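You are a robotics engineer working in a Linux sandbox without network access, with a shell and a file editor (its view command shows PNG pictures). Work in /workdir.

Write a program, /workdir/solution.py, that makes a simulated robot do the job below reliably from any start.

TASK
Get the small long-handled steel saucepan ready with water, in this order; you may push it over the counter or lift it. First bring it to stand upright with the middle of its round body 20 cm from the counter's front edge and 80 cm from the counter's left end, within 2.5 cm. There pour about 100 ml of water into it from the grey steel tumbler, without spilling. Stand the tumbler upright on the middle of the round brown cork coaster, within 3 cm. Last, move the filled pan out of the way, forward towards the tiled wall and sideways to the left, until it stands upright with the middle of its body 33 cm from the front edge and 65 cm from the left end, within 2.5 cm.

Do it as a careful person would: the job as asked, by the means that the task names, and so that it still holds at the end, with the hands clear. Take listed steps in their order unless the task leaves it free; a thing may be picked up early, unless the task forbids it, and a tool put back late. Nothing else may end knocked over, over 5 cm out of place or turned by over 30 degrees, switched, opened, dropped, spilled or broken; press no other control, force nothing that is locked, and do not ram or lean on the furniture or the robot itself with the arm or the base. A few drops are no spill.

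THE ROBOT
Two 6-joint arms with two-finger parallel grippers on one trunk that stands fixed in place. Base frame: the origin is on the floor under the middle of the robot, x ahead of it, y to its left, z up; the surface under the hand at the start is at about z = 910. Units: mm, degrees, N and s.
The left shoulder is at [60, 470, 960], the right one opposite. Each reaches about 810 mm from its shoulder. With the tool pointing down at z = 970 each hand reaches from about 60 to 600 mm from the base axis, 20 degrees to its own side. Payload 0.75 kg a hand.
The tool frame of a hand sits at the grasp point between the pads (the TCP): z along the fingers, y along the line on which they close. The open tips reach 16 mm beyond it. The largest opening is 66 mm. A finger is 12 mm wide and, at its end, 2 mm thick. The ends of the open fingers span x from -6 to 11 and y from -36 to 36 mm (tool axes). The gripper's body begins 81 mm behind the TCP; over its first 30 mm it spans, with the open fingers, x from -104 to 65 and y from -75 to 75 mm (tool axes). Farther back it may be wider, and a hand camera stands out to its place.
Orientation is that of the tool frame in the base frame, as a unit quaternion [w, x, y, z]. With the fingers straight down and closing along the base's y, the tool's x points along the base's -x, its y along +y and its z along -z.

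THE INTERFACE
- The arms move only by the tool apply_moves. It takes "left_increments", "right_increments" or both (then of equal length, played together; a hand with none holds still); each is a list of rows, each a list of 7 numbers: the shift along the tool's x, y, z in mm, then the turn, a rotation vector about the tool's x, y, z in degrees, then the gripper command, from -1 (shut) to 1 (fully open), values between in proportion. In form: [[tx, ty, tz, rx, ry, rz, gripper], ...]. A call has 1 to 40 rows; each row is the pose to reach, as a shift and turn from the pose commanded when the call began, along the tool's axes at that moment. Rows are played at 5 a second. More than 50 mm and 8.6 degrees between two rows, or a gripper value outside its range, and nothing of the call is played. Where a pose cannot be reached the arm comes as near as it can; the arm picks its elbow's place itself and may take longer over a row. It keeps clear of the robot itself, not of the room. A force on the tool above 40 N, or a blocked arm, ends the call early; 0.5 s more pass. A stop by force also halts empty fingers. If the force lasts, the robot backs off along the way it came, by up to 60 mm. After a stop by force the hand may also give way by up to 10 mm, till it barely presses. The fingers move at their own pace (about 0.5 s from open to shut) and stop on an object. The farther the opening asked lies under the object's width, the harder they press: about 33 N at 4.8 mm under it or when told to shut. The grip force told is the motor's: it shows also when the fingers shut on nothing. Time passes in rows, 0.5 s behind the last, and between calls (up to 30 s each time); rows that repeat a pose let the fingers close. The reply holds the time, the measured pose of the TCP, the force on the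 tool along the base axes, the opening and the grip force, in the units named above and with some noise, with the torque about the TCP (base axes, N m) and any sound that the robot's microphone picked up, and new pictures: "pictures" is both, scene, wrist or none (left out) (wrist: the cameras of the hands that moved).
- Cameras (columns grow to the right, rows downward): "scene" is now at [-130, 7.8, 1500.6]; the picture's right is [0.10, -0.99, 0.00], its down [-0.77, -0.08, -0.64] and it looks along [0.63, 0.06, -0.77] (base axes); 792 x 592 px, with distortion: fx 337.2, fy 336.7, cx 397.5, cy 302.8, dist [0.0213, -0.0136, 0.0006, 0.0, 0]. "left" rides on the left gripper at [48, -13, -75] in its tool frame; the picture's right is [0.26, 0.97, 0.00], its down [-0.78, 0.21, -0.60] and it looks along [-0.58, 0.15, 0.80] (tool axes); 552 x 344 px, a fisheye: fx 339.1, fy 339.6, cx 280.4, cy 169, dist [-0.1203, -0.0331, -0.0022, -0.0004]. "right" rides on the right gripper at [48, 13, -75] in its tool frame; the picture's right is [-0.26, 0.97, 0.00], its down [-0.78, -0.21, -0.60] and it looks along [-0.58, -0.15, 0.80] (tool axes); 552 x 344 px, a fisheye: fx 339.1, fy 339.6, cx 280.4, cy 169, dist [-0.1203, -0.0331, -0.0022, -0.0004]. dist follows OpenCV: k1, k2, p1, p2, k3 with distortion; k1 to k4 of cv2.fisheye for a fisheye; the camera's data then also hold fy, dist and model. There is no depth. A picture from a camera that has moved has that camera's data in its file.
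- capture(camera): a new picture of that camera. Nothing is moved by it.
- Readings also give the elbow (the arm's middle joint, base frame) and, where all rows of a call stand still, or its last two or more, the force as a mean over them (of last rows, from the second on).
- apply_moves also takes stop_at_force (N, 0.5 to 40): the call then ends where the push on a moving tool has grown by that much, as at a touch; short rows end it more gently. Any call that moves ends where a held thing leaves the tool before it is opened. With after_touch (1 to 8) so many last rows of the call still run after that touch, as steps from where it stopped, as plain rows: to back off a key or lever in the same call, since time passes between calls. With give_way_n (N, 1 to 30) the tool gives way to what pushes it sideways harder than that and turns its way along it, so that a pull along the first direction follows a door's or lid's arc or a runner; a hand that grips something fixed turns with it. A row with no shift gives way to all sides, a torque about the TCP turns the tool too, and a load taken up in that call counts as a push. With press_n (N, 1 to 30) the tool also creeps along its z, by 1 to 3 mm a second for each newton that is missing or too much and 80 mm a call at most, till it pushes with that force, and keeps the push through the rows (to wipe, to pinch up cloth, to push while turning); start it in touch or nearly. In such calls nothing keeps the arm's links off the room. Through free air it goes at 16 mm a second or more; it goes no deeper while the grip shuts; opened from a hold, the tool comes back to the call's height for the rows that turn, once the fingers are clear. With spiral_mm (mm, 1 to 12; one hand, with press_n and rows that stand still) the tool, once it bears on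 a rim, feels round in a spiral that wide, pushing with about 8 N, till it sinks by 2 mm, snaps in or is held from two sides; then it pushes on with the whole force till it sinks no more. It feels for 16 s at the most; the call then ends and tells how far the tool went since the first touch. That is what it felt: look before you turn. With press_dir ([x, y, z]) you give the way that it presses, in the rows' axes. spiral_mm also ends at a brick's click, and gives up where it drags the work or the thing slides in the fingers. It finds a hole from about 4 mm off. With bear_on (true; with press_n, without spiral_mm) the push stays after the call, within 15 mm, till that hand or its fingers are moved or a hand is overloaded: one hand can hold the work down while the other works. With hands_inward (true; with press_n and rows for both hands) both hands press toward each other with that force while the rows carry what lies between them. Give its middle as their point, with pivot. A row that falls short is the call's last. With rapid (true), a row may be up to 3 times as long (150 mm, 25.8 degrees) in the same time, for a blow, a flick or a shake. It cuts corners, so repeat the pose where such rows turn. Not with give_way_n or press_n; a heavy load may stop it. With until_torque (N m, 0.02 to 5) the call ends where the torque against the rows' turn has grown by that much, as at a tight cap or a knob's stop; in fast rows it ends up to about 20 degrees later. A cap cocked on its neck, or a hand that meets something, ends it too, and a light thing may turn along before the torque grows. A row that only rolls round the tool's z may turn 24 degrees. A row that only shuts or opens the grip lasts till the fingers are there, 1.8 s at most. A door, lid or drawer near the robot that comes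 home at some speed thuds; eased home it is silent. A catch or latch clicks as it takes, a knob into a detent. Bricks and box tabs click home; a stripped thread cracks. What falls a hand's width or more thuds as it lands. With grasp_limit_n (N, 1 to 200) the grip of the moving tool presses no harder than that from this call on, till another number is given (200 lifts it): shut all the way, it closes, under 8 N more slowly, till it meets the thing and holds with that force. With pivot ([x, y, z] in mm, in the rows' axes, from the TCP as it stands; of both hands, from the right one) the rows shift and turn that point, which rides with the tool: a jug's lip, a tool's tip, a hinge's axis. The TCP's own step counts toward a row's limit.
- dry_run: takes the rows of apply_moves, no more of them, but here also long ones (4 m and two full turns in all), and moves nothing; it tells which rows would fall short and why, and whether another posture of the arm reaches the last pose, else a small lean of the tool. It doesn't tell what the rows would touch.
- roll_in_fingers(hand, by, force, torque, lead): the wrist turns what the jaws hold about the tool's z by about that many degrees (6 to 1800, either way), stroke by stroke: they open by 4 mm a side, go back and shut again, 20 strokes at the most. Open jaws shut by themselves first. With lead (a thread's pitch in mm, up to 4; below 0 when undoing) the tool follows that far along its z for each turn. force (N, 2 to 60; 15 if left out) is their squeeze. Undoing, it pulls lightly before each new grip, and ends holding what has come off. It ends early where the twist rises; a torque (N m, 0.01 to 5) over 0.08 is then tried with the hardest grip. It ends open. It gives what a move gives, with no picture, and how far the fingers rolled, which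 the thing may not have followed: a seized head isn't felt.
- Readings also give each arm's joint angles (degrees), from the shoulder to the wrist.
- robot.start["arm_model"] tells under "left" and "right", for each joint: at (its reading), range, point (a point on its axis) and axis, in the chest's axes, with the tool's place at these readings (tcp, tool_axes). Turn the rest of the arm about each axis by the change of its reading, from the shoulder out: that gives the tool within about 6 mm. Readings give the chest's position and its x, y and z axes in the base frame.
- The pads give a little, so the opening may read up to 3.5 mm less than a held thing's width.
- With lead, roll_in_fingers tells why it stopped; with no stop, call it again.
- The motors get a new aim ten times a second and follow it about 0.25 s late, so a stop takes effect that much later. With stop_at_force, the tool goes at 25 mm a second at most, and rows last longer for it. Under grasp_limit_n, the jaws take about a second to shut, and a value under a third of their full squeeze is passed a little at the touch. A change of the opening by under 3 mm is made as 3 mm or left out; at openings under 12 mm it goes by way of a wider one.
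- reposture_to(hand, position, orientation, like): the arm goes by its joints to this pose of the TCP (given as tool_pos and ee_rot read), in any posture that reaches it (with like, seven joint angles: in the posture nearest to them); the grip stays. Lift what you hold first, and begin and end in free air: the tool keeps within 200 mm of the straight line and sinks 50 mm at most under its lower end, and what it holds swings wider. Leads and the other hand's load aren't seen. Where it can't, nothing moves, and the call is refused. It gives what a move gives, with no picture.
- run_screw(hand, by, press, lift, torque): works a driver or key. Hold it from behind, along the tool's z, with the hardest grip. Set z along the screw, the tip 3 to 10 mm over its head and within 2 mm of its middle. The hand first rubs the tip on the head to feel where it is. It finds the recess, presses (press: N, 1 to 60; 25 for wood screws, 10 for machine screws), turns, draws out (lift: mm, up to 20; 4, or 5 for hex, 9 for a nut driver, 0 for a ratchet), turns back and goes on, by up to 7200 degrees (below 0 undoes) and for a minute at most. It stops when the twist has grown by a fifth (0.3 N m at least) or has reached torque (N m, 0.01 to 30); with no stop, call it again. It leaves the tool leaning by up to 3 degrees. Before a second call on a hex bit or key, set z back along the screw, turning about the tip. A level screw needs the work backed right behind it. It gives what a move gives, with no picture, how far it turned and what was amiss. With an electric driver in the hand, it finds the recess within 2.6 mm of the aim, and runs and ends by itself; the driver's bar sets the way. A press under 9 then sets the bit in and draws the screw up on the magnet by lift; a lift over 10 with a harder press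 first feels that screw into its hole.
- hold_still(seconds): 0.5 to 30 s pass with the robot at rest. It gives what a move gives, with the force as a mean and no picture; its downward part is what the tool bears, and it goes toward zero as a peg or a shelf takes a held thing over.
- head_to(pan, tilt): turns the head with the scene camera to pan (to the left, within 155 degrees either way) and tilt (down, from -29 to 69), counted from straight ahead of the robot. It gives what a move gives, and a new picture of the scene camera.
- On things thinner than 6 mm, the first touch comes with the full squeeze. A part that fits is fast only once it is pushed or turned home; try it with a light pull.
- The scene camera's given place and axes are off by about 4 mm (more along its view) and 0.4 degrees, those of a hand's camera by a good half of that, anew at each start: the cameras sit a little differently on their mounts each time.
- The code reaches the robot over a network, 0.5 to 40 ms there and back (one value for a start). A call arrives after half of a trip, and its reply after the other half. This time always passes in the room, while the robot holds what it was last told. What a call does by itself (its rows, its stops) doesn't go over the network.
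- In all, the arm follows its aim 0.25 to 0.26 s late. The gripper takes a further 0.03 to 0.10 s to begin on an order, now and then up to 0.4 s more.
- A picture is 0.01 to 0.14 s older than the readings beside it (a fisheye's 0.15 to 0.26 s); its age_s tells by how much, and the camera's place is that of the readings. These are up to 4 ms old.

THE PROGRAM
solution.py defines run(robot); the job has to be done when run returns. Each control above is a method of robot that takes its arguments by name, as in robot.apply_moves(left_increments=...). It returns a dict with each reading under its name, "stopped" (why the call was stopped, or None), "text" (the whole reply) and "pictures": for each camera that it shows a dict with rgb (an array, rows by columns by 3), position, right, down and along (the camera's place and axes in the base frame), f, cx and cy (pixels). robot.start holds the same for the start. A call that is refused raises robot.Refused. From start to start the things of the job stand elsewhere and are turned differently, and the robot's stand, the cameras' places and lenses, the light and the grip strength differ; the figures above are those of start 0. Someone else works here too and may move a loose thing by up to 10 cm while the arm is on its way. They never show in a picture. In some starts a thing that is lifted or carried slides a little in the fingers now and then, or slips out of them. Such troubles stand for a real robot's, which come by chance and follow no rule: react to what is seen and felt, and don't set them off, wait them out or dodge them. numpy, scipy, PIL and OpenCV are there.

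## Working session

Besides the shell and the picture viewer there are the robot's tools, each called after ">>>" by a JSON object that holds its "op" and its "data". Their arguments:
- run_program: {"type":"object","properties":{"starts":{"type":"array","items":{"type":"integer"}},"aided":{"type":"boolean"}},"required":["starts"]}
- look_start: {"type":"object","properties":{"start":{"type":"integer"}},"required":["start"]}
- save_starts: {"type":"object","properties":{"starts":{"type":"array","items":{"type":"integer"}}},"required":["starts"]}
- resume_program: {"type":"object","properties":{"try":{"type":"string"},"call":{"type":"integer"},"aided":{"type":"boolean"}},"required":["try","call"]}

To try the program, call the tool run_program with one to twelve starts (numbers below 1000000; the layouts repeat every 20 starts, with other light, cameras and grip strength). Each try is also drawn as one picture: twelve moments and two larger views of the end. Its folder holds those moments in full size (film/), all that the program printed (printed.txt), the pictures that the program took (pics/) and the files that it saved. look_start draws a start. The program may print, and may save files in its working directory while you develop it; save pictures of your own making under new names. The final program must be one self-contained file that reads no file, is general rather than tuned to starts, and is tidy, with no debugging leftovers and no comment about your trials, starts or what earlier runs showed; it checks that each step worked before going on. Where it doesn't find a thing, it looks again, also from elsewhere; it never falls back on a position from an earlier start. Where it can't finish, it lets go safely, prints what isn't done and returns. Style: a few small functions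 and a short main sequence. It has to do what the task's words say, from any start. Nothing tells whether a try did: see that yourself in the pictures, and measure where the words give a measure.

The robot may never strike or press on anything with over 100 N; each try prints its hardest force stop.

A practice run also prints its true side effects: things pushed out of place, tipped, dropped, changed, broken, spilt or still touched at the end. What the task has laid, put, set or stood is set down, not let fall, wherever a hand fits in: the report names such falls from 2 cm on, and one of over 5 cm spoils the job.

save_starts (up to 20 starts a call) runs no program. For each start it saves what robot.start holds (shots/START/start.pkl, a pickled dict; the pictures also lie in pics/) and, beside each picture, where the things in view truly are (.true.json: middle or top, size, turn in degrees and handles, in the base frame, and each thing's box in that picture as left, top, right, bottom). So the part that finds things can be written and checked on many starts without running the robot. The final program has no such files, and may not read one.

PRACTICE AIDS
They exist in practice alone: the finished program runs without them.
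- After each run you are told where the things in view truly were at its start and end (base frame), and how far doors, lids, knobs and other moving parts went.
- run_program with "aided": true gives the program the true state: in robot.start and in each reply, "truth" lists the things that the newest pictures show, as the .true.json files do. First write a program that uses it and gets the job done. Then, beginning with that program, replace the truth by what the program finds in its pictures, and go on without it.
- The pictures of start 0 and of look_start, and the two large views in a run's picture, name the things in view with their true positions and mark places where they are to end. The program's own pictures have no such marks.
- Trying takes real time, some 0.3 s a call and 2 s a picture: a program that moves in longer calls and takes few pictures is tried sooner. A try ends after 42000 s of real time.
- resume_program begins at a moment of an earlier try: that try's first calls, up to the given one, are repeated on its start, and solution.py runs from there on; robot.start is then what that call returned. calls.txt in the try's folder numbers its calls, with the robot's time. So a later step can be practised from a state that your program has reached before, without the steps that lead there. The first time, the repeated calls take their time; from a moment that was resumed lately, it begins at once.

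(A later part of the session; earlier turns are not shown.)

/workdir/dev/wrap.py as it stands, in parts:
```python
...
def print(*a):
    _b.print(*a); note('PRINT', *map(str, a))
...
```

```bash
cd /workdir && sed -n 331,700p solution.py
```

```text
    def azimuth(self, point, bend=0.):
        """The tool's heading at a point, with the wrist bent sideways by about that much."""
        x, y, _ = point - self.shoulder
        return np.degrees(np.arctan2(y, x)) + bend * (1 - .9 * HAND / np.hypot(x, y))

    def unstretched(self, place, most):
        """The place, brought nearer by up to so many mm where it would stretch the arm."""
        return place - np.clip(apart(place, self.shoulder) - 738, 0, most) * heading(self.azimuth(place))

    def view(self):
        return View(self.robot.capture(camera=self.side)["pictures"][self.side])

    def arc(self, place, turn, shares):
        """Shifts and turns on an arc round the shoulder, along which the wrist's bend changes evenly."""
        swing, back = self.azimuth(place) - self.azimuth(self.place), self.turn.inv()
        start, end = self.place - self.shoulder, spin(-swing).apply(place - self.shoulder)
        places = spin(shares * swing).apply(start + np.outer(shares, end - start))
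        twists = Rotation.from_rotvec(np.outer(shares, (back * spin(-swing) * turn).as_rotvec()))
        return back.apply(places - start), (back * spin(shares * swing) * self.turn * twists).as_rotvec(degrees=True)

    def glide(self, place, turn, seconds):
        """One smooth move; tells whether the arm got through it."""
        shares = np.r_[1 - np.cos(np.linspace(0, np.pi, min(int(5 * seconds) + 2, 40))[1:]), 2] / 2
        rows = np.column_stack([*self.arc(place, turn, shares), np.full(len(shares), self.grip)]).tolist()
        reply = self.robot.apply_moves(**{self.side + "_increments": rows})
        self.reading.update(reply)
        if self.grip < 0 and not self.holding:
            raise Trouble(f"the {self.side} hand holds nothing")
        return not reply["stopped"] and not any("out of reach" in key for key in reply)

    def move(self, place, turn=None, speed=100., within=30.):
        """Go there, and again while the reading isn't within so many mm."""
        turn = self.turn if turn is None else turn
        for _ in range(4):
            swing = (self.turn.inv() * turn).magnitude()
            through = self.glide(place, turn, max(np.linalg.norm(place - self.place) / speed, swing / .4, .4))
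            miss = np.linalg.norm(self.place - place)
            if through and miss < within:
                return
        if miss > max(within, 15):
            raise Trouble(f"the {self.side} hand can't get to {place.round()}")

    def fingers(self, grip):
        self.grip = grip
        self.glide(self.place, self.turn, .8)

    def take(self, width):
        self.fingers(-1.)
        if abs(self.opening - width) > 7:
            self.fingers(1.)
            raise Trouble(f"the {self.side} hand has a wrong grip")

    def touch_down(self, expected):
        """Sink in small steps until the hand stops following, or slides down what it holds; then ease the push."""
        gaps = 6 * [np.inf] + [self.place[2] - expected]
        while gaps[-1] > -10 and gaps[-7] - gaps[-1] > 6 and (gaps[-1] > 16 or gaps[-3] - gaps[-1] > 3.5):
            self.glide(self.place - 5 * UP, self.turn, 0.)
            gaps.append(self.place[2] - expected)
        if gaps[-1] > 30:
            raise Trouble(f"something is under the {self.side} hand")
        self.glide(self.place + 10 * UP, self.turn, 0.)

    def park(self):
        """Open, back away from what is near, and go out of the head camera's way."""
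        home = self.shoulder + [200, 0, 210]
        if self.grip < 1:
            self.fingers(1.)
        if self.place[2] < TOP + 140:
            self.move(self.place - self.turn.apply(100 * UP) + 10 * UP, speed=50)
        if np.linalg.norm(self.place - home) > 30:
            self.move(home, aim(0, 90), speed=130)


# ---------------------------------------------------------------- the job

class Job:
    """Each step tells whether it finds its aim reached; if not, it works towards it."""

    def __init__(self, robot):
        self.robot, self.reading = robot, dict(robot.start)
        self.left, self.right = Arm(robot, self.reading, "left", 470.), Arm(robot, self.reading, "right", -470.)
        self.mount = np.eye(3)
        self.corner = self.worktop = self.cup_area = None
        self.offset = self.width = None         # of the last grip: from the place as seen to that as read; the opening
        self.slid, self.lean = np.zeros(3), 0.  # how the tumbler has moved in the fingers since
        self.levels, self.tilt = [], None       # the water's levels in the tumbler, and the last tilt that it poured at

    def achieve(self, step):
        for _ in range(14):
            try:
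                self.clear_view()
                if step():
                    return True
            except (Trouble, self.robot.Refused) as why:
                print("Trouble:", why)
        return False

    def clear_view(self):
        self.left.park()
        if self.right.holding:
            self.carry(WAIT_AT)
            self.mind_grip()
        else:
            self.right.park()

    def look(self, pan, tilt):
        self.reading.update(self.robot.head_to(pan=pan, tilt=tilt))
        return View(self.reading["pictures"]["scene"], self.mount)

    def find(self, spot, *where):
        for look in LOOKS:
            found, clarity = spot(self.look(*look), *where)
            if clarity > 1:
                return found
        raise Trouble(f"can't see the {spot.__name__[5:]}")

    def confirm(self, spot, place):
        if apart(self.find(spot, around(place)), place) > 15:
            raise Trouble(f"the {spot.__name__[5:]} has moved")

    def measured(self, from_front, from_left):
        return self.corner + [from_front, -from_left, 0]

    def survey(self):
        self.mount = self.look(*LOOKS[0]).mount_error() @ self.mount
        self.corner = self.find(spot_corner)
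        self.worktop = self.cup_area = np.array([self.measured(30, 1400), self.measured(420, 330)])
        return True

    # The pan

    def take_handle(self, pan):
        way = self.find(spot_handle, pan)
        place, turn = pan + HANDLE_OUT * heading(way) + HANDLE_H * UP, aim(way + 180, HANDLE_PITCH)
        for back, within in ((115, 30), (55, 6), (28, 6)):
            self.left.move(place - turn.apply(back * UP), turn, speed=130, within=within)
            self.confirm(spot_pan, pan)
        self.left.move(place, turn, speed=60, within=4)
        self.left.take(27)
        return way

    def slide_pan(self, measures):
        """Slide the pan to a place, turning its handle towards the shoulder."""
        arm, goal = self.left, self.measured(*measures)
        pan = self.find(spot_pan, self.worktop)
        if apart(pan, goal) < 11:
            return True
        swing = (arm.azimuth(goal) - self.take_handle(pan)) % 360 - 180
        height = arm.place[2] + 1
        for _ in range(3):
            pan = self.find(spot_pan, around(pan))
            if apart(pan, goal) < 5:
                break
            lever, facing = arm.place - pan, arm.turn
            for share in np.linspace(0, 1, int(max(apart(goal, pan) / 50, abs(swing) / 15)) + 2)[1:]:
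                place = pan + share * (goal - pan) + spin(share * swing).apply(lever)
                arm.move(np.r_[place[:2], height], spin(share * swing) * facing, 40, 30 if share < 1 else 5)
            pan, swing = goal, 0.
        return False

    # The tumbler

    def strayed(self, height):
        """How far the tumbler's axis, at a height, has moved in the fingers."""
        tipped = Rotation.from_euler("y", self.lean, degrees=True).apply(UP) - UP
        return self.slid + (height - CUP_GRIP) * tipped

    def upright(self, place, height, short=0.):
        """The right hand's pose for the upright tumbler at a height over a place, or so much short of it."""
        far, up = apart(place, self.right.shoulder), height - self.slid[2]
        way = self.right.azimuth(place, 0 if place is GAUGE_AT else np.interp(far, [650, 740], [20, 10]))
        flattest = np.interp(up, [10, 40, CARRY_H], [39, 22, 28])       # keeps the hand off the counter
        steepest = np.interp(far - short + .3 * up, [660, 775], [58, 23])   # keeps the wrist in reach
        turn = aim(way, max(min(CUP_PITCH - self.lean, steepest), flattest))
        grip = place + (height - CUP_GRIP) * UP + cup_frame(turn).apply(CUP_GRIP * UP - self.strayed(0))
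        return self.right.unstretched(grip - short * heading(way), 14), turn

    def take_tumbler(self):
        arm, self.slid, self.lean = self.right, np.zeros(3), 0.
        place = self.find(spot_tumbler, self.cup_area)
        for height, within in ((CARRY_H, 30), (CUP_GRIP + 12, 6)):
            arm.move(*self.upright(place, height, 80), within=within)
            self.confirm(spot_tumbler, place)
        middle, turn = self.upright(place, CUP_GRIP)
        for stops in ((60, 36), (0,)):
            starts = [np.r_[middle + [x, y, 0], 0, 0] for x in (-10, 10) for y in (-10, 10)]
            fit, clarity = sight_outline(arm.view(), starts, (10, 10, 8, .04, .04))
            if clarity < 1:
                raise Trouble("the tumbler isn't in front of the hand")
            middle = fit[:3]
            for short in stops:
                arm.move(middle - cup_frame(turn).apply([short, 0, 0]), turn, speed=40)
        arm.take(2 * wall(CUP_GRIP))
        self.offset, self.width = arm.place - place - CUP_GRIP * UP, arm.opening

    def see_seat(self):
        """See how the tumbler sits in the fingers. As it tapers, their opening tells best how far it has risen."""
        arm, view = self.right, self.right.view()
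        back, risen = cup_frame(arm.turn).inv(), (self.width - arm.opening) / .17
        view.eye, view.axes = back.apply(view.eye - arm.place), back.apply(view.axes)
        starts = [[x, 0, risen + .8 * x, slope, 0] for x in (-2, -15) for slope in (-.6, -.3, 0, .3)]
        (ahead, _, _, slope, _), clarity = sight_outline(view, starts, (6, 1.5, 6, .1, .012))
        if clarity > 1:
            self.slid = np.array([ahead, 0, risen + .8 * ahead])
            self.lean += np.clip(np.degrees(np.arctan(slope)) - self.lean, -12, 12)     # more takes a second look

    def mind_grip(self):
        """Stand the tumbler down, to be taken anew, if it has slid or turned far."""
        self.see_seat()
        if not (-22 < self.slid[0] < 8 and -20 < self.slid[2] < 15 and -15 < self.lean < 12):
            self.let_go()
            raise Trouble("the tumbler has slid in the fingers")

    def carry(self, place):
        """Raise the tumbler clear of the pan and its handle, then take it over a place."""
        arm = self.right
        if arm.place[2] + self.slid[2] < TOP + CARRY_H - 20:
            arm.move(np.r_[arm.place[:2], TOP + CARRY_H - self.slid[2]], speed=60, within=10)
            self.see_seat()
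        if arm.reading["right_joint angles"][4] < -20:      # bent for pouring: it comes round only with the arm out
            arm.move(*self.upright(GAUGE_AT, CARRY_H))
        arm.move(*self.upright(place, CARRY_H), within=10)

    def set_down(self, place):
        for within in (30, 5):
            self.see_seat()
            goal, turn = self.upright(place + self.offset, CUP_GRIP)
            self.right.move(goal + 28 * UP, turn, speed=40, within=within)
        self.right.touch_down(goal[2])
        self.cup_area = around(place)
        self.right.park()

    def gauge(self):
        """Show the tumbler to the left hand's camera; gives the water in it."""
        self.carry(GAUGE_AT)
        self.mind_grip()
        self.carry(GAUGE_AT)
        middle = self.right.place + cup_frame(self.right.turn).apply(self.slid)
        for aside, above in ((0, 160), (12, 150), (-12, 150)):
            way = self.left.azimuth(middle) + aside
            self.left.move(middle + above * UP - 60 * heading(way), aim(way, 84), speed=130, within=8)
            self.robot.hold_still(seconds=1)
            level, clarity = sight_level(self.left.view(), middle, 67 if self.tilt is None else self.levels[0] - 14)
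            if clarity > 1:
                self.levels.append(level)
                return volume(level)
        raise Trouble("can't see the water in the tumbler")

    def over_pan(self, pan, tilt, height):
        """The right hand's pose for the tumbler rolled to a tilt, with its lip over the pan."""
        way, pitches = self.right.azimuth(pan, -24), np.radians([CUP_PITCH - self.lean, POUR_PITCH])
        roll = np.arccos(min((np.cos(np.radians(tilt)) - np.sin(pitches).prod()) / np.cos(pitches).prod(), .97))
        turn = aim(way, POUR_PITCH, -np.degrees(roll))
        grip = pan + 8 * heading(way) - 72 * heading(way + 90) + height * UP
        return self.right.unstretched(grip - cup_frame(turn).apply(self.strayed(CUP_H)), 22), turn

    def tip(self, pan, tilt):
        """Pour at a tilt and come back; gives the tilt that was read."""
        arm = self.right
        arm.move(*self.over_pan(pan, 20, CARRY_H))
        self.mind_grip()
        arm.move(*self.over_pan(pan, 20, 165), within=6)
        self.confirm(spot_pan, pan)
        arm.glide(*self.over_pan(pan, tilt, 145), 6.)
        self.robot.hold_still(seconds=1.5)
        axis = (arm.turn * aim(0, CUP_PITCH - self.lean).inv()).apply(UP)
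        arm.move(*self.over_pan(pan, 20, CARRY_H), within=12)
        return np.degrees(np.arccos(axis[2]))

    # The steps

    def bring_pan(self):
        """The tumbler is taken up first, as it may stand in the pan's way."""
        if not self.right.holding:
            self.take_tumbler()
            return False
        return self.slide_pan(POUR_AT)

    def pour(self):
        """Pour most of the water by the tumbler's shape, then the rest by what that tilt has really kept."""
        if not self.bring_pan():
            return False
        pan = self.find(spot_pan, self.worktop)
        for _ in range(4):
            kept = self.gauge()
            keep = volume(self.levels[0]) - AMOUNT
            if kept < keep + 8:
                return True
            margin = 9 if self.tilt is None else volume(CUP_NECK, self.tilt) - kept + 4
            self.tilt = self.tip(pan, tilt_that_keeps(keep + margin))
        return False

    def stand_tumbler(self):
        mat = self.find(spot_coaster, self.worktop + [[0, 0, MAT_H], [140, 0, MAT_H]])
        if self.right.holding:
            for height, short in ((CARRY_H, 110), (110, 30)):
                self.right.move(*self.upright(mat, height, short))
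                self.confirm(spot_coaster, mat)
            self.set_down(mat)
        elif apart(self.find(spot_tumbler, self.cup_area), mat) < 20:
            return True
        else:
            self.take_tumbler()
        return False

    def move_pan_aside(self):
        return self.slide_pan(END_AT) and self.stand_tumbler()

    def let_go(self):
        if self.right.holding:
            self.carry(self.measured(*SPARE_AT))
            self.set_down(self.measured(*SPARE_AT))
        return True


def run(robot):
    job = Job(robot)
    steps = [job.survey, job.bring_pan, job.pour, job.stand_tumbler, job.move_pan_aside]
    while steps and job.achieve(steps[0]):
        steps.pop(0)
    if steps:
        job.achieve(job.let_go)
        print("Not done:", ", ".join(step.__name__.replace("_", " ") for step in steps))
    else:
        print(f"Done, with {volume(job.levels[0]) - volume(job.levels[-1]):.0f} ml in the pan.")
```

>>> {"op": "run_program", "data": {"starts": [1000,1021,1042,1063,1084,1105,1126,1147,1168,1189,1210,1231], "aided": false}}

```text
start 1000: the program ran to its end; ended at 255 s after 144 calls; force stops 0; side effects: none; picture: runs/023_start1000/film.png
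truly, at the start (base frame, mm): milk pan middle [444.0, 203.0, 959.0], turned 90.0 degrees; granite counter top [670.0, -100.0, 910.0], turned -90.0 degrees; steel tumbler middle [436.0, -160.0, 957.0], turned -61.0 degrees; coaster middle [595.0, -35.0, 913.0], turned -2.0 degrees
truly, at the end (base frame, mm): milk pan middle [539.0, 246.0, 959.0], turned 153.0 degrees; granite counter top [670.0, -100.0, 910.0], turned -90.0 degrees; steel tumbler middle [607.0, -32.0, 963.0], turned -54.0 degrees; coaster middle [595.0, -35.0, 913.0], turned -2.0 degrees; kitchen scale tare button middle [578.0, 359.0, 929.0], slid to -0.0 (shut 0.0, open 2.0)
truly, parts that move: kitchen scale tare button slides from 0 (shut) to 2 (open) mm: -0 at the start, -0 to -0 on the way, -0 at the end; kettle switch turns from 0 (shut) to 14 (open) degrees: 0 at the start, 0 to 0 on the way, 0 at the end; grinder dial turns from 0 (shut) to 144 (open) degrees: 0 at the start, 0 to 0 on the way, 0 at the end; narrow unit drawer slides from 0 (shut) to 475 (open) mm: 0 at the start, 0 to 0 on the way, 0 at the end; top drawer slides from 0 (shut) to 475 (open) mm: 0 at the start, 0 to 0 on the way, 0 at the end; induction plate heat dial turns from 210 (shut) to 0 (open) degrees: 210 at the start, 210 to 210 on the way, 210 at the end; kettle lid turns from 0 (shut) to 82 (open) degrees: -0 at the start, -0 to -0 on the way, -0 at the end; second drawer slides from 0 (shut) to 475 (open) mm: 0 at the start, 0 to 0 on the way, 0 at the end
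Done, with 95 ml in the pan.

start 1021: the program ran to its end; ended at 276 s after 149 calls; force stops 0; side effects: none; picture: runs/023_start1021/film.png
truly, at the start (base frame, mm): milk pan middle [371.0, 202.0, 959.0], turned 90.0 degrees; granite counter top [620.0, -50.0, 910.0], turned -90.0 degrees; steel tumbler middle [393.0, -10.0, 957.0], turned 166.0 degrees; coaster middle [579.0, -166.0, 913.0], turned -28.0 degrees; teaspoon middle [605.0, -355.0, 918.0], turned 6.0 degrees; tea strainer middle [635.0, -520.0, 934.0], turned -2.0 degrees
truly, at the end (base frame, mm): milk pan middle [494.0, 291.0, 959.0], turned 155.0 degrees; granite counter top [620.0, -50.0, 910.0], turned -90.0 degrees; steel tumbler middle [585.0, -168.0, 963.0], turned 137.0 degrees; coaster middle [579.0, -166.0, 913.0], turned -28.0 degrees; kitchen scale tare button middle [528.0, 409.0, 929.0], slid to -0.0 (shut 0.0, open 2.0); kitchen scale middle [610.0, 470.0, 919.0], turned -86.0 degrees
truly, parts that move: kitchen scale tare button slides from 0 (shut) to 2 (open) mm: -0 at the start, -0 to -0 on the way, -0 at the end; kettle switch turns from 0 (shut) to 14 (open) degrees: 0 at the start, 0 to 0 on the way, 0 at the end; grinder dial turns from 0 (shut) to 144 (open) degrees: 0 at the start, 0 to 0 on the way, 0 at the end; kettle lid turns from 0 (shut) to 82 (open) degrees: -0 at the start, -0 to -0 on the way, -0 at the end; induction plate heat dial turns from 210 (shut) to 0 (open) degrees: 210 at the start, 210 to 210 on the way, 210 at the end; narrow unit drawer slides from 0 (shut) to 475 (open) mm: 0 at the start, 0 to 0 on the way, 0 at the end; top drawer slides from 0 (shut) to 475 (open) mm: 0 at the start, 0 to 0 on the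 way, 0 at the end; second drawer slides from 0 (shut) to 475 (open) mm: 0 at the start, 0 to 0 on the way, 0 at the end
Trouble: the pan has moved
Done, with 114 ml in the pan.

start 1042: the program ran to its end; ended at 286 s after 153 calls; force stops 0; side effects: none; picture: runs/023_start1042/film.png
truly, at the start (base frame, mm): milk pan middle [372.0, 292.0, 959.0], turned 90.0 degrees; granite counter top [620.0, -150.0, 910.0], turned -90.0 degrees; steel tumbler middle [358.0, -249.0, 957.0], turned 127.0 degrees; coaster middle [640.0, -165.0, 913.0], turned 99.0 degrees; teaspoon middle [605.0, -455.0, 918.0], turned 6.0 degrees; kitchen scale tare button middle [528.0, 309.0, 929.0], slid to -0.0 (shut 0.0, open 2.0)
truly, at the end (base frame, mm): milk pan middle [492.0, 195.0, 959.0], turned 146.0 degrees; granite counter top [620.0, -150.0, 910.0], turned -90.0 degrees; steel tumbler middle [647.0, -162.0, 963.0], turned 121.0 degrees; coaster middle [640.0, -165.0, 913.0], turned 99.0 degrees; kitchen scale tare button middle [528.0, 309.0, 929.0], slid to -0.0 (shut 0.0, open 2.0); mortar middle [590.0, 610.0, 955.0], turned -90.0 degrees; kitchen scale middle [610.0, 370.0, 919.0], turned -86.0 degrees; top drawer middle [472.0, 490.0, 779.0], slid to 0.0 (shut 0.0, open 475.0)
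truly, parts that move: kitchen scale tare button slides from 0 (shut) to 2 (open) mm: -0 at the start, -0 to -0 on the way, -0 at the end; top drawer slides from 0 (shut) to 475 (open) mm: 0 at the start, 0 to 0 on the way, 0 at the end; right counter cupboard door turns from 0 (shut) to 108 (open) degrees: 0 at the start, 0 to 0 on the way, 0 at the end; kettle switch turns from 0 (shut) to 14 (open) degrees: 0 at the start, 0 to 0 on the way, 0 at the end; second drawer slides from 0 (shut) to 475 (open) mm: 0 at the start, 0 to 0 on the way, 0 at the end; grinder dial turns from 0 (shut) to 144 (open) degrees: 0 at the start, 0 to 0 on the way, 0 at the end; kettle lid turns from 0 (shut) to 82 (open) degrees: -0 at the start, -0 to -0 on the way, -0 at the end
Trouble: the pan has moved
Done, with 95 ml in the pan.

start 1063: the program ran to its end; ended at 252 s after 136 calls; force stops 0; side effects: none; picture: runs/023_start1063/film.png
truly, at the start (base frame, mm): milk pan middle [363.0, 160.0, 959.0], turned 90.0 degrees; granite counter top [620.0, -150.0, 910.0], turned -90.0 degrees; steel tumbler middle [380.0, -168.0, 957.0], turned -67.0 degrees; coaster middle [623.0, -189.0, 913.0], turned 119.0 degrees; teaspoon middle [605.0, -455.0, 918.0], turned 6.0 degrees; kitchen scale tare button middle [528.0, 309.0, 929.0], slid to -0.0 (shut 0.0, open 2.0)
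truly, at the end (base frame, mm): milk pan middle [498.0, 197.0, 959.0], turned 143.0 degrees; granite counter top [620.0, -150.0, 910.0], turned -90.0 degrees; steel tumbler middle [629.0, -192.0, 963.0], turned -85.0 degrees; coaster middle [623.0, -189.0, 913.0], turned 119.0 degrees; kitchen scale tare button middle [528.0, 309.0, 929.0], slid to -0.0 (shut 0.0, open 2.0); mortar middle [590.0, 610.0, 955.0], turned -90.0 degrees; kitchen scale middle [610.0, 370.0, 919.0], turned -86.0 degrees; top drawer middle [472.0, 490.0, 779.0], slid to 0.0 (shut 0.0, open 475.0)
truly, parts that move: kitchen scale tare button slides from 0 (shut) to 2 (open) mm: -0 at the start, -0 to -0 on the way, -0 at the end; top drawer slides from 0 (shut) to 475 (open) mm: 0 at the start, 0 to 0 on the way, 0 at the end; kettle switch turns from 0 (shut) to 14 (open) degrees: 0 at the start, 0 to 0 on the way, 0 at the end; grinder dial turns from 0 (shut) to 144 (open) degrees: 0 at the start, 0 to 0 on the way, 0 at the end; kettle lid turns from 0 (shut) to 82 (open) degrees: -0 at the start, -0 to -0 on the way, -0 at the end; second drawer slides from 0 (shut) to 475 (open) mm: 0 at the start, 0 to 0 on the way, 0 at the end
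Done, with 99 ml in the pan.

start 1084: the program ran to its end; ended at 258 s after 142 calls; force stops 0; side effects: none; picture: runs/023_start1084/film.png
truly, at the start (base frame, mm): milk pan middle [331.0, 230.0, 959.0], turned 90.0 degrees; granite counter top [620.0, -50.0, 910.0], turned -90.0 degrees; steel tumbler middle [409.0, -177.0, 957.0], turned 141.0 degrees; coaster middle [664.0, -121.0, 913.0], turned 99.0 degrees; kitchen scale tare button middle [528.0, 409.0, 929.0], slid to -0.0 (shut 0.0, open 2.0); teaspoon middle [605.0, -355.0, 918.0], turned 6.0 degrees; tea strainer middle [635.0, -520.0, 934.0], turned -2.0 degrees
truly, at the end (base frame, mm): milk pan middle [497.0, 276.0, 959.0], turned 156.0 degrees; granite counter top [620.0, -50.0, 910.0], turned -90.0 degrees; steel tumbler middle [670.0, -119.0, 963.0], turned 125.0 degrees; coaster middle [664.0, -121.0, 913.0], turned 99.0 degrees; kitchen scale tare button middle [528.0, 409.0, 929.0], slid to -0.0 (shut 0.0, open 2.0); kitchen scale middle [610.0, 470.0, 919.0], turned -86.0 degrees
truly, parts that move: kitchen scale tare button slides from 0 (shut) to 2 (open) mm: -0 at the start, -0 to -0 on the way, -0 at the end; kettle switch turns from 0 (shut) to 14 (open) degrees: 0 at the start, 0 to 0 on the way, 0 at the end; narrow unit drawer slides from 0 (shut) to 475 (open) mm: 0 at the start, 0 to 0 on the way, 0 at the end; induction plate heat dial turns from 210 (shut) to 0 (open) degrees: 210 at the start, 210 to 210 on the way, 210 at the end; grinder dial turns from 0 (shut) to 144 (open) degrees: 0 at the start, 0 to 0 on the way, 0 at the end; top drawer slides from 0 (shut) to 475 (open) mm: 0 at the start, 0 to 0 on the way, 0 at the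 end; kettle lid turns from 0 (shut) to 82 (open) degrees: -0 at the start, -0 to -0 on the way, -0 at the end
Done, with 96 ml in the pan.

start 1105: the program ran to its end; ended at 363 s after 198 calls; force stops 0; side effects: none; picture: runs/023_start1105/film.png
truly, at the start (base frame, mm): milk pan middle [550.0, 170.0, 959.0], turned 90.0 degrees; granite counter top [670.0, -100.0, 910.0], turned -90.0 degrees; steel tumbler middle [486.0, -269.0, 957.0], turned -37.0 degrees; coaster middle [716.0, -111.0, 913.0], turned 75.0 degrees; mortar middle [640.0, 660.0, 955.0], turned -90.0 degrees
truly, at the end (base frame, mm): milk pan middle [545.0, 238.0, 959.0], turned 151.0 degrees; granite counter top [670.0, -100.0, 910.0], turned -90.0 degrees; steel tumbler middle [711.0, -116.0, 963.0], turned -40.0 degrees; coaster middle [716.0, -111.0, 913.0], turned 75.0 degrees; kitchen scale tare button middle [578.0, 359.0, 929.0], slid to -0.0 (shut 0.0, open 2.0)
truly, parts that move: kitchen scale tare button slides from 0 (shut) to 2 (open) mm: -0 at the start, -0 to -0 on the way, -0 at the end; kettle switch turns from 0 (shut) to 14 (open) degrees: 0 at the start, 0 to 0 on the way, 0 at the end; grinder dial turns from 0 (shut) to 144 (open) degrees: 0 at the start, 0 to 0 on the way, 0 at the end; narrow unit drawer slides from 0 (shut) to 475 (open) mm: 0 at the start, 0 to 0 on the way, 0 at the end; top drawer slides from 0 (shut) to 475 (open) mm: 0 at the start, 0 to 0 on the way, 0 at the end; induction plate heat dial turns from 210 (shut) to 0 (open) degrees: 210 at the start, 210 to 210 on the way, 210 at the end; kettle lid turns from 0 (shut) to 82 (open) degrees: -0 at the start, -0 to -0 on the way, -0 at the end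; second drawer slides from 0 (shut) to 475 (open) mm: 0 at the start, 0 to 0 on the way, 0 at the end
Trouble: the tumbler has slid in the fingers
Trouble: the pan has moved
Trouble: the tumbler has slid in the fingers
Done, with 93 ml in the pan.

start 1126: the program ran to its end; ended at 258 s after 131 calls; force stops 0; side effects: none; picture: runs/023_start1126/film.png
truly, at the start (base frame, mm): milk pan middle [430.0, 194.0, 959.0], turned 90.0 degrees; granite counter top [670.0, -200.0, 910.0], turned -90.0 degrees; steel tumbler middle [387.0, -247.0, 957.0], turned 158.0 degrees; coaster middle [716.0, -258.0, 913.0], turned -153.0 degrees; kitchen scale tare button middle [578.0, 259.0, 929.0], slid to -0.0 (shut 0.0, open 2.0)
truly, at the end (base frame, mm): milk pan middle [544.0, 146.0, 959.0], turned 144.0 degrees; granite counter top [670.0, -200.0, 910.0], turned -90.0 degrees; steel tumbler middle [712.0, -263.0, 963.0], turned 138.0 degrees; coaster middle [715.0, -259.0, 913.0], turned -153.0 degrees
truly, parts that move: kitchen scale tare button slides from 0 (shut) to 2 (open) mm: -0 at the start, -0 to -0 on the way, -0 at the end; kettle switch turns from 0 (shut) to 14 (open) degrees: 0 at the start, 0 to 0 on the way, 0 at the end; top drawer slides from 0 (shut) to 475 (open) mm: 0 at the start, 0 to 0 on the way, 0 at the end; grinder dial turns from 0 (shut) to 144 (open) degrees: 0 at the start, 0 to 0 on the way, 0 at the end; second drawer slides from 0 (shut) to 475 (open) mm: 0 at the start, 0 to 0 on the way, 0 at the end; kettle lid turns from 0 (shut) to 82 (open) degrees: -0 at the start, -0 to -0 on the way, -0 at the end
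Done, with 95 ml in the pan.

start 1147: the program ran to its end; ended at 213 s after 117 calls; force stops 0; side effects: none; picture: runs/023_start1147/film.png
truly, at the start (base frame, mm): milk pan middle [432.0, 365.0, 959.0], turned 90.0 degrees; granite counter top [670.0, 0.0, 910.0], turned -90.0 degrees; steel tumbler middle [505.0, -160.0, 957.0], turned 30.0 degrees; coaster middle [634.0, -130.0, 913.0], turned -167.0 degrees
truly, at the end (base frame, mm): milk pan middle [539.0, 321.0, 959.0], turned 161.0 degrees; granite counter top [670.0, 0.0, 910.0], turned -90.0 degrees; steel tumbler middle [646.0, -136.0, 963.0], turned 20.0 degrees; coaster middle [634.0, -130.0, 913.0], turned -167.0 degrees; kitchen scale tare button middle [578.0, 459.0, 929.0], slid to -0.0 (shut 0.0, open 2.0)
truly, parts that move: kitchen scale tare button slides from 0 (shut) to 2 (open) mm: -0 at the start, -0 to -0 on the way, -0 at the end; kettle switch turns from 0 (shut) to 14 (open) degrees: 0 at the start, 0 to 0 on the way, 0 at the end; induction plate heat dial turns from 210 (shut) to 0 (open) degrees: 210 at the start, 210 to 210 on the way, 210 at the end; narrow unit drawer slides from 0 (shut) to 475 (open) mm: 0 at the start, 0 to 0 on the way, 0 at the end; top drawer slides from 0 (shut) to 475 (open) mm: 0 at the start, 0 to 0 on the way, 0 at the end; grinder dial turns from 0 (shut) to 144 (open) degrees: 0 at the start, 0 to 0 on the way, 0 at the end; second drawer slides from 0 (shut) to 475 (open) mm: 0 at the start, 0 to 0 on the way, 0 at the end; kettle lid turns from 0 (shut) to 82 (open) degrees: -0 at the start, -0 to -0 on the way, -0 at the end
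Done, with 94 ml in the pan.

start 1168: the program ran to its end; ended at 257 s after 139 calls; force stops 0; side effects: none; picture: runs/023_start1168/film.png
truly, at the start (base frame, mm): milk pan middle [389.0, 220.0, 959.0], turned 90.0 degrees; granite counter top [620.0, -150.0, 910.0], turned -90.0 degrees; steel tumbler middle [458.0, -72.0, 957.0], turned -48.0 degrees; coaster middle [565.0, -240.0, 913.0], turned -146.0 degrees; kitchen scale tare button middle [528.0, 309.0, 929.0], slid to -0.0 (shut 0.0, open 2.0); mortar middle [590.0, 610.0, 955.0], turned -90.0 degrees; kitchen scale middle [610.0, 370.0, 919.0], turned -86.0 degrees; teaspoon middle [605.0, -455.0, 918.0], turned 6.0 degrees; top drawer middle [472.0, 490.0, 779.0], slid to 0.0 (shut 0.0, open 475.0)
truly, at the end (base frame, mm): milk pan middle [496.0, 194.0, 959.0], turned 151.0 degrees; granite counter top [620.0, -150.0, 910.0], turned -90.0 degrees; steel tumbler middle [566.0, -241.0, 963.0], turned -65.0 degrees; coaster middle [565.0, -240.0, 913.0], turned -146.0 degrees; kitchen scale tare button middle [528.0, 309.0, 929.0], slid to -0.0 (shut 0.0, open 2.0); mortar middle [590.0, 610.0, 955.0], turned -90.0 degrees; kitchen scale middle [610.0, 370.0, 919.0], turned -86.0 degrees; top drawer middle [472.0, 490.0, 779.0], slid to 0.0 (shut 0.0, open 475.0)
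truly, parts that move: kitchen scale tare button slides from 0 (shut) to 2 (open) mm: -0 at the start, -0 to -0 on the way, -0 at the end; top drawer slides from 0 (shut) to 475 (open) mm: 0 at the start, 0 to 0 on the way, 0 at the end; kettle switch turns from 0 (shut) to 14 (open) degrees: 0 at the start, 0 to 0 on the way, 0 at the end; grinder dial turns from 0 (shut) to 144 (open) degrees: 0 at the start, 0 to 0 on the way, 0 at the end; kettle lid turns from 0 (shut) to 82 (open) degrees: -0 at the start, -0 to -0 on the way, -0 at the end; second drawer slides from 0 (shut) to 475 (open) mm: 0 at the start, 0 to 0 on the way, 0 at the end
Done, with 101 ml in the pan.

start 1189: the program ran to its end; ended at 265 s after 143 calls; force stops 0; side effects: none; picture: runs/023_start1189/film.png
truly, at the start (base frame, mm): milk pan middle [347.0, 181.0, 959.0], turned 90.0 degrees; granite counter top [620.0, -250.0, 910.0], turned -90.0 degrees; steel tumbler middle [437.0, -335.0, 957.0], turned 70.0 degrees; coaster middle [618.0, -225.0, 913.0], turned 167.0 degrees; mortar middle [590.0, 510.0, 955.0], turned -90.0 degrees; kitchen scale tare button middle [528.0, 209.0, 929.0], slid to -0.0 (shut 0.0, open 2.0); pestle middle [610.0, 625.0, 929.0], turned -2.0 degrees; top drawer middle [472.0, 390.0, 779.0], slid to 0.0 (shut 0.0, open 475.0)
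truly, at the end (base frame, mm): milk pan middle [505.0, 108.0, 959.0], turned 140.0 degrees; granite counter top [620.0, -250.0, 910.0], turned -90.0 degrees; steel tumbler middle [624.0, -221.0, 963.0], turned 77.0 degrees; coaster middle [618.0, -225.0, 913.0], turned 167.0 degrees; mortar middle [590.0, 510.0, 955.0], turned -90.0 degrees; kitchen scale tare button middle [528.0, 209.0, 929.0], slid to -0.0 (shut 0.0, open 2.0)
truly, parts that move: kitchen scale tare button slides from 0 (shut) to 2 (open) mm: -0 at the start, -0 to -0 on the way, -0 at the end; top drawer slides from 0 (shut) to 475 (open) mm: 0 at the start, 0 to 0 on the way, 0 at the end; kettle switch turns from 0 (shut) to 14 (open) degrees: 0 at the start, 0 to 0 on the way, 0 at the end; grinder dial turns from 0 (shut) to 144 (open) degrees: 0 at the start, 0 to 0 on the way, 0 at the end; kettle lid turns from 0 (shut) to 82 (open) degrees: -0 at the start, -0 to -0 on the way, -0 at the end; second drawer slides from 0 (shut) to 475 (open) mm: 0 at the start, 0 to 0 on the way, 0 at the end
Done, with 93 ml in the pan.

start 1210: the program ran to its end; ended at 322 s after 175 calls; force stops 0; side effects: none; picture: runs/023_start1210/film.png
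truly, at the start (base frame, mm): milk pan middle [345.0, 213.0, 959.0], turned 90.0 degrees; granite counter top [670.0, -200.0, 910.0], turned -90.0 degrees; steel tumbler middle [495.0, -350.0, 957.0], turned 103.0 degrees; coaster middle [505.0, -237.0, 913.0], turned -86.0 degrees; mortar middle [640.0, 560.0, 955.0], turned -90.0 degrees; kitchen scale tare button middle [578.0, 259.0, 929.0], slid to -0.0 (shut 0.0, open 2.0)
truly, at the end (base frame, mm): milk pan middle [547.0, 138.0, 959.0], turned 144.0 degrees; granite counter top [670.0, -200.0, 910.0], turned -90.0 degrees; steel tumbler middle [509.0, -235.0, 963.0], turned 119.0 degrees; coaster middle [505.0, -237.0, 913.0], turned -86.0 degrees
truly, parts that move: kitchen scale tare button slides from 0 (shut) to 2 (open) mm: -0 at the start, -0 to -0 on the way, -0 at the end; kettle switch turns from 0 (shut) to 14 (open) degrees: 0 at the start, 0 to 0 on the way, 0 at the end; top drawer slides from 0 (shut) to 475 (open) mm: 0 at the start, 0 to 0 on the way, 0 at the end; second drawer slides from 0 (shut) to 475 (open) mm: 0 at the start, 0 to 0 on the way, 0 at the end; grinder dial turns from 0 (shut) to 144 (open) degrees: 0 at the start, 0 to 0 on the way, 0 at the end; kettle lid turns from 0 (shut) to 82 (open) degrees: -0 at the start, -0 to -0 on the way, -0 at the end
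Trouble: the tumbler has slid in the fingers
Done, with 98 ml in the pan.

start 1231: the program ran to its end; ended at 259 s after 138 calls; force stops 0; side effects: none; picture: runs/023_start1231/film.png
truly, at the start (base frame, mm): milk pan middle [308.0, 189.0, 959.0], turned 90.0 degrees; granite counter top [620.0, -250.0, 910.0], turned -90.0 degrees; steel tumbler middle [404.0, -365.0, 957.0], turned 105.0 degrees; coaster middle [639.0, -232.0, 913.0], turned -100.0 degrees; mortar middle [590.0, 510.0, 955.0], turned -90.0 degrees; kitchen scale tare button middle [528.0, 209.0, 929.0], slid to -0.0 (shut 0.0, open 2.0); pestle middle [610.0, 625.0, 929.0], turned -2.0 degrees; top drawer middle [472.0, 390.0, 779.0], slid to 0.0 (shut 0.0, open 475.0)
truly, at the end (base frame, mm): milk pan middle [503.0, 102.0, 959.0], turned 140.0 degrees; granite counter top [620.0, -250.0, 910.0], turned -90.0 degrees; steel tumbler middle [648.0, -232.0, 963.0], turned 115.0 degrees; coaster middle [639.0, -232.0, 913.0], turned -100.0 degrees; mortar middle [590.0, 510.0, 955.0], turned -90.0 degrees
truly, parts that move: kitchen scale tare button slides from 0 (shut) to 2 (open) mm: -0 at the start, -0 to -0 on the way, -0 at the end; top drawer slides from 0 (shut) to 475 (open) mm: 0 at the start, 0 to 0 on the way, 0 at the end; kettle switch turns from 0 (shut) to 14 (open) degrees: 0 at the start, 0 to 0 on the way, 0 at the end; right counter cupboard door turns from 0 (shut) to 108 (open) degrees: 0 at the start, 0 to 0 on the way, 0 at the end; second drawer slides from 0 (shut) to 475 (open) mm: 0 at the start, 0 to 0 on the way, 0 at the end; grinder dial turns from 0 (shut) to 144 (open) degrees: 0 at the start, 0 to 0 on the way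, 0 at the end; kettle lid turns from 0 (shut) to 82 (open) degrees: -0 at the start, -0 to -0 on the way, -0 at the end
Done, with 98 ml in the pan.
```

```bash
cd /workdir && cmp dev/sol.py solution.py && echo same; ls runs | grep '^023'; ls runs/023_start1021; cat > dev/judge23.py <<'E'
import numpy as np
rows = {
1000:((539,246,153),(670,-100),(607,-32),(595,-35)),
1021:((494,291,155),(620,-50),(585,-168),(579,-166)),
1042:((492,195,146),(620,-150),(647,-162),(640,-165)),
1063:((498,197,143),(620,-150),(629,-192),(623,-189)),
1084:((497,276,156),(620,-50),(670,-119),(664,-121)),
1105:((545,238,151),(670,-100),(711,-116),(716,-111)),
1126:((544,146,144),(670,-200),(712,-263),(715,-259)),
1147:((539,321,161),(670,0),(646,-136),(634,-130)),
1168:((496,194,151),(620,-150),(566,-241),(565,-240)),
1189:((505,108,140),(620,-250),(624,-221),(618,-225)),
1210:((547,138,144),(670,-200),(509,-235),(505,-237)),
1231:((503,102,140),(620,-250),(648,-232),(639,-232)),
}
u=lambda a:np.array([np.cos(np.radians(a)),np.sin(np.radians(a))])
for s,(p,c,t,m) in rows.items():
    body=np.array(p[:2])-74.5*u(p[2])-3*u(p[2]-90)
    goal=np.array([c[0]-390+330,c[1]+950-650])
    print(s,'pan',(body-goal).round(),round(np.linalg.norm(body-goal)),'cup',round(np.linalg.norm(np.subtract(t,m))))
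E
python dev/judge23.py
```

```text
same
023_start1000
023_start1021
023_start1042
023_start1063
023_start1084
023_start1105
023_start1126
023_start1147
023_start1168
023_start1189
023_start1210
023_start1231
calls.txt
film
film.png
pics
printed.txt
solution.py
1000 pan [-6. 10.] 11 cup 12
1021 pan [0. 7.] 7 cup 6
1042 pan [-8.  1.] 8 cup 8
1063 pan [-4. -0.] 4 cup 7
1084 pan [ 4. -7.] 8 cup 6
1105 pan [-1. -1.] 1 cup 7
1126 pan [-7. -0.] 7 cup 5
1147 pan [-2. -6.] 6 cup 13
1168 pan [-0.  5.] 5 cup 1
1189 pan [0. 8.] 8 cup 7
1210 pan [-4. -8.] 9 cup 4
1231 pan [-2.  2.] 3 cup 9
```

View /workdir/runs/023_start1021/film.png

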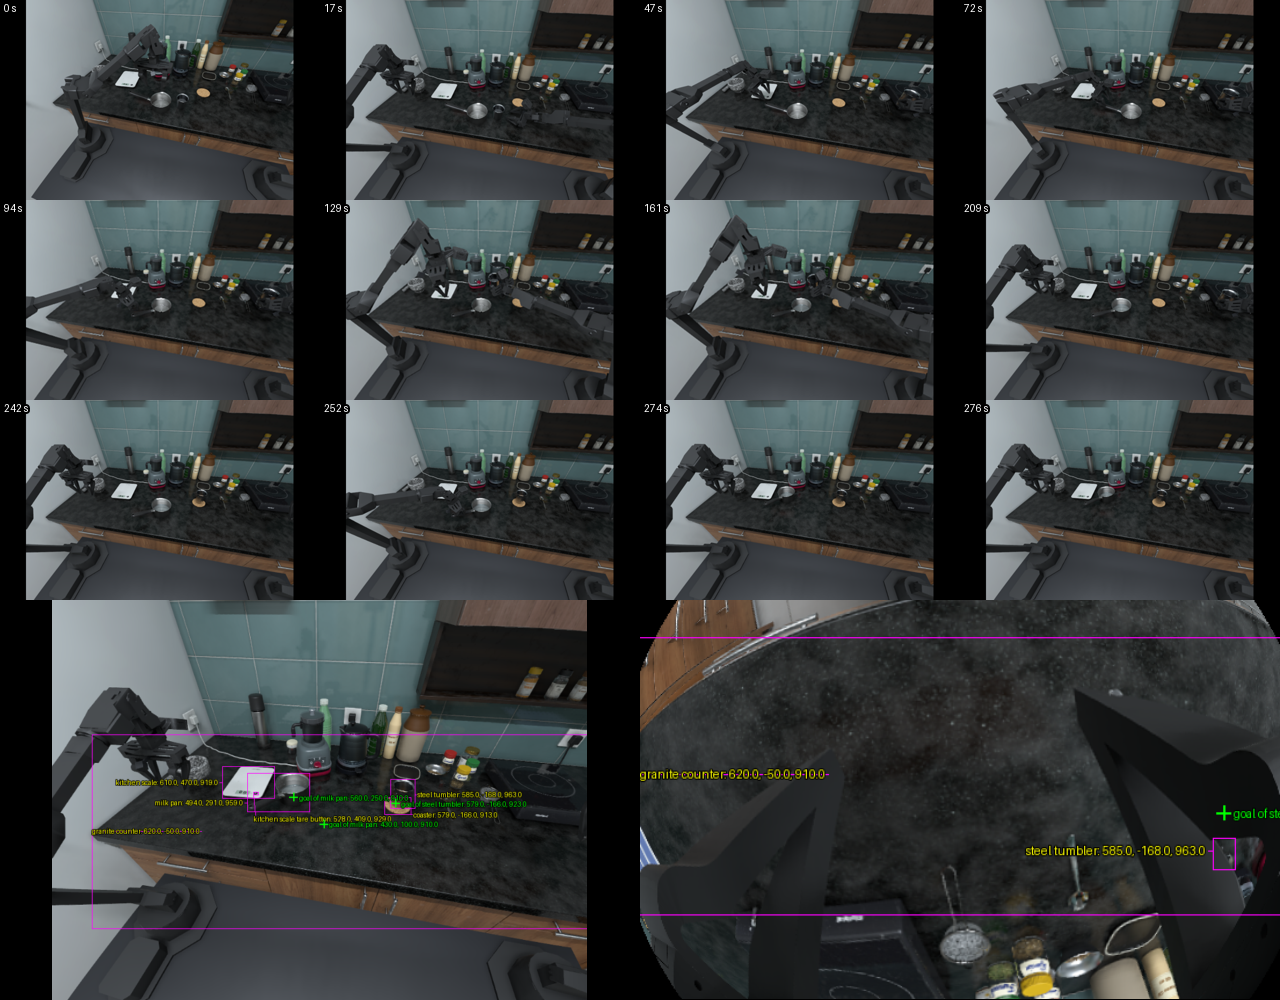

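```bash
cd /workdir && ls runs/023_start1021/pics | grep -v json | tr '\n' ' '; echo; cut -c1-170 runs/023_start1021/calls.txt | sed -n 60,120p; ls dev
```

```text
000_left.png 000_right.png 000_scene.png 003_scene.png 004_scene.png 005_scene.png 008_scene.png 010_scene.png 011_right.png 014_right.png 021_right.png 024_right.png 025_scene.png 026_scene.png 028_scene.png 030_scene.png 035_right.png 036_scene.png 037_scene.png 039_scene.png 042_scene.png 044_scene.png 047_scene.png 053_scene.png 055_scene.png 061_right.png 062_scene.png 064_right.png 065_scene.png 066_scene.png 072_right.png 077_left.png 080_right.png 082_scene.png 091_right.png 095_left.png 098_right.png 100_scene.png 112_right.png 117_left.png 122_right.png 123_scene.png 125_scene.png 127_scene.png 128_right.png 130_right.png 144_scene.png 145_scene.png 146_scene.png 147_scene.png 149_scene.png 151_scene.png 153_scene.png 156_scene.png 161_scene.png 165_scene.png 166_scene.png 167_scene.png 
60 113.2 s apply_moves
61 114.6 s apply_moves
62 115.9 s apply_moves
63 117.2 s apply_moves
64 117.2 s capture
65 120.1 s apply_moves
66 123.7 s apply_moves
67 125.2 s hold_still
68 125.2 s capture
69 129.2 s apply_moves
70 129.2 s capture
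71 132.0 s apply_moves
72 133.0 s head_to
73 140.0 s apply_moves
74 142.0 s hold_still
75 145.3 s apply_moves
76 146.6 s apply_moves
77 150.2 s apply_moves
78 151.5 s apply_moves
79 151.5 s capture
80 154.3 s apply_moves
81 155.7 s apply_moves
82 157.2 s hold_still
83 157.2 s capture
84 161.1 s apply_moves
85 161.2 s capture
86 164.1 s apply_moves
87 165.1 s head_to
88 172.0 s apply_moves
89 174.0 s hold_still
90 177.8 s apply_moves
91 179.1 s apply_moves
92 182.6 s apply_moves
93 183.9 s apply_moves
94 185.2 s apply_moves
95 186.5 s apply_moves
96 187.8 s apply_moves
97 187.9 s capture
98 190.8 s apply_moves
99 192.1 s apply_moves
100 193.6 s hold_still
101 193.6 s capture
102 197.6 s apply_moves
103 205.1 s apply_moves
104 206.4 s apply_moves
105 206.4 s capture
106 209.1 s head_to
107 212.2 s apply_moves
108 213.2 s head_to
109 215.2 s apply_moves
110 216.2 s head_to
111 216.2 s capture
112 220.1 s apply_moves
113 220.1 s capture
114 223.0 s apply_moves
115 223.9 s apply_moves
116 224.8 s apply_moves
117 225.8 s apply_moves
118 226.7 s apply_moves
119 227.6 s apply_moves
120 228.5 s apply_moves
c1.py
c2.py
c3.py
cam.py
d.py
e1.py
e2.py
e3.py
e4.py
e5.py
ev.py
exp1.py
f1.py
f2.py
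g1.py
g10.py
g11.py
g12.py
g2.py
g3.py
g4.py
g5.py
g6.py
g7.py
g8.py
g9.py
h1.py
h2.py
hb.py
hb2.py
hb3.py
hb4.py
ih.py
ih2.py
inhand.py
inhand2.py
judge23.py
k2.py
k3.py
kin.py
l1.py
layouts.py
lib.py
m1.py
m2.py
m3.py
m4.py
m5.py
manh.py
o1.py
o2.py
o3.py
o4.py
p1.py
p2.py
s1.py
sb.py
sb19.py
seat.py
seat2.py
seat3.py
seat4.py
seats.py
show.py
sol.py
sol_v1.py
sol_v2.py
sol_v3.py
t1.py
t2.py
t3.py
t4.py
t5.py
t6.py
t7.py
t8.py
tt.py
v1.py
v3.py
vis.py
vis2.py
wrap.py
wrap2.py
x1.py
x2.py
z1.py
```

```bash
cd /workdir && cat dev/wrap.py | head -90; echo ------; cat dev/ev.py
```

```text
# ======================= development wrapper =======================
import pickle as _pk, traceback as _tb, builtins as _b, functools as _ft
np.set_printoptions(precision=1, suppress=True, linewidth=250)
_LOG = []; _F = [None]
def note(*a):
    _b.print('   ##', *a, file=_F[0]); _LOG.append(('note', a, {}))
def print(*a):
    _b.print(*a); note('PRINT', *map(str, a))
def _watch(f):
    @_ft.wraps(f)
    def g(*a):
        r = f(*a); note(f.__name__, np.round(r[0] * (1 if np.size(r[0]) != 5 else np.array([1, 1, 1, 57.3, 57.3])), 1), round(float(r[1]), 2)); return r
    return g
for _n in [n for n in globals() if n.startswith(('spot_', 'sight_')) and n != 'spot_round']: globals()[_n] = _watch(globals()[_n])
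def _mark(name):
    f = getattr(Job, name)
    @_ft.wraps(f)
    def g(s, *a, **k):
        note('>' + name, *a); r = f(s, *a, **k)
        if r is not None: note('<' + name, r)
        return r
    setattr(Job, name, g)
for _n in ('take_tumbler', 'take_handle', 'gauge', 'tip', 'set_down', 'slide_pan', 'stand_tumbler'): _mark(_n)
_ss = Job.see_seat
def _s2(s):
    _ss(s); note('seat', s.slid.round(), round(s.lean))
Job.see_seat = _s2
def _tr(r, n):
    for t in r.get('truth', []):
        if t['name'] == n: return t
class _Proxy:
    def __init__(s, robot):
        s._r = robot; s.start = robot.start; s.Refused = robot.Refused; _LOG.append(('start', {}, robot.start))
    def __getattr__(s, name):
        def call(**k):
            r = getattr(s._r, name)(**k); _LOG.append((name, k, r))
            line = f"{len([l for l in _LOG if l[0]!='note'])-1:3d} {name[:5]}"
            for side in ('left', 'right'):
                rows = k.get(side + '_increments')
                if rows or (name == 'hold_still' and side == 'right'):
                    line += f" t={r['time_s']:.0f} {side[0]} n={len(rows or [])} p={np.round(r[side+'_tool_pos']).astype(int).tolist()} q={np.delete(np.round(r[side+'_joint angles']),2).astype(int).tolist()} F={np.linalg.norm(r[side+'_wrist_force']):.0f} op={r[side+'_opening']}".replace(', ', ',')
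            if name == 'capture': line += ' ' + k['camera']
            if 'pictures' in r and r['pictures']:
                for n, l in (('milk pan', 'P'), ('steel tumbler', 'T'), ('coaster', 'M')):
                    t = _tr(r, n)
                    if t:
                        c = np.array(t['centre'])
                        if l == 'P': c = c - 74.5 * heading(t['yaw']) - 3 * heading(t['yaw'] - 90)
                        line += f" {l}={c.round().astype(int).tolist()}".replace(', ', ',') + (f" y{t['yaw']:.0f}" if l == 'P' else '') + (f" t{t['tilt']}" if l != 'M' else '')
            if r.get('stopped'): line += ' STOP ' + r['stopped'][:110]
            for key in r:
                if 'reach' in key or 'short' in key or 'sound' in key or 'heard' in key: line += f' !!{key}: {str(r[key])[:150]}'
            _b.print(line, file=_F[0]); return r
        return call
_run = run
def run(robot):
    _F[0] = open('out.txt', 'w')
    try: _run(_Proxy(robot))
    except Exception: _b.print(_tb.format_exc(), file=_F[0]); _b.print(_tb.format_exc()[-300:])
    finally: _F[0].close(); _pk.dump(_LOG, open('log.pkl', 'wb'))
------
"summary of tries from out.txt (aided tries give true errors)"
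import sys,re,glob,json,numpy as np
np.set_printoptions(precision=0,suppress=True,linewidth=220)
LAY={0:(280,850),1:(230,900),2:(230,800),3:(230,800),4:(230,900),5:(280,850),6:(280,750),7:(280,950),8:(230,800),9:(230,700),10:(280,750),11:(230,700),12:(230,800),13:(330,700),14:(230,700),15:(230,850),16:(230,700),17:(230,950),18:(280,950),19:(330,700)}
def vec(l,k):
    m=re.search(r' '+k+r'=(\[[^\]]*\])',l); return np.array(json.loads(m.group(1)),float) if m else None
def summary(d):
    s=int(d.split('start')[-1]); f,l=LAY[s%20]; T=open(d+'/out.txt').read().splitlines()
    cl={}; o=[]; P=C=M=None; pour=[]; g=[]; tl=[]; F=0; ev=[]; corner=None; lean=[]
    for i,x in enumerate(T):
        m=re.match(r'   ## (s[pi]\w+) (.*) ([-\d.]+)$',x)
        if m:
            cl.setdefault(m.group(1)[5:].strip('_'),[]).append(float(m.group(3)))
            if m.group(1)=='spot_corner': corner=np.array(m.group(2).strip('[]').split(),float)[:2]-[f,l]
        for k in 'PTM':
            v=vec(x,k)
            if v is not None:
                if k=='P':P=v
                if k=='T':C=v
                if k=='M':M=v
        m=re.search(r' F=(\d+)',x); F=max(F,int(m.group(1))) if m else F
        if '<tip' in x: tl.append(round(float(x.split()[-1])))
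        if '>gauge' in x and P is not None: pour.append(P[:2]-[f+200,l-800])
        if '<gauge' in x:
            g.append(round(float(x.split()[-1]))); m=re.search(r'T=\S+ t(\d+)',T[i-2]); lean.append(m and int(m.group(1)))
        if 'STOP' in x or '!!' in x: ev.append(x[:4]+x[x.find('STOP' if 'STOP' in x else '!!'):][:70])
        if 'Trouble' in x or 'Error' in x or 'Not done' in x: ev.append(x.replace('   ## PRINT ',''))
    o=f'{s:3d} corner {corner}'
    if P is not None: o+=f' pan1 {pour and pour[-1]} pan2 {P[:2]-[f+330,l-650]} cup {(C-M)[:2]} lean {lean}'
    o+=f' ml {g} = {g and g[0]-g[-1]} tilt {tl} F{F} '+' '.join(f'{k[:3]}{min(v):.2f}' for k,v in cl.items())
    print(o)
    for e in ev[:8]: print('       ',e)
for n in sys.argv[1:]:
    for d in sorted(glob.glob(f'/workdir/runs/{int(n):03d}_start*'),key=lambda d:int(d.split('start')[-1])): summary(d)
```

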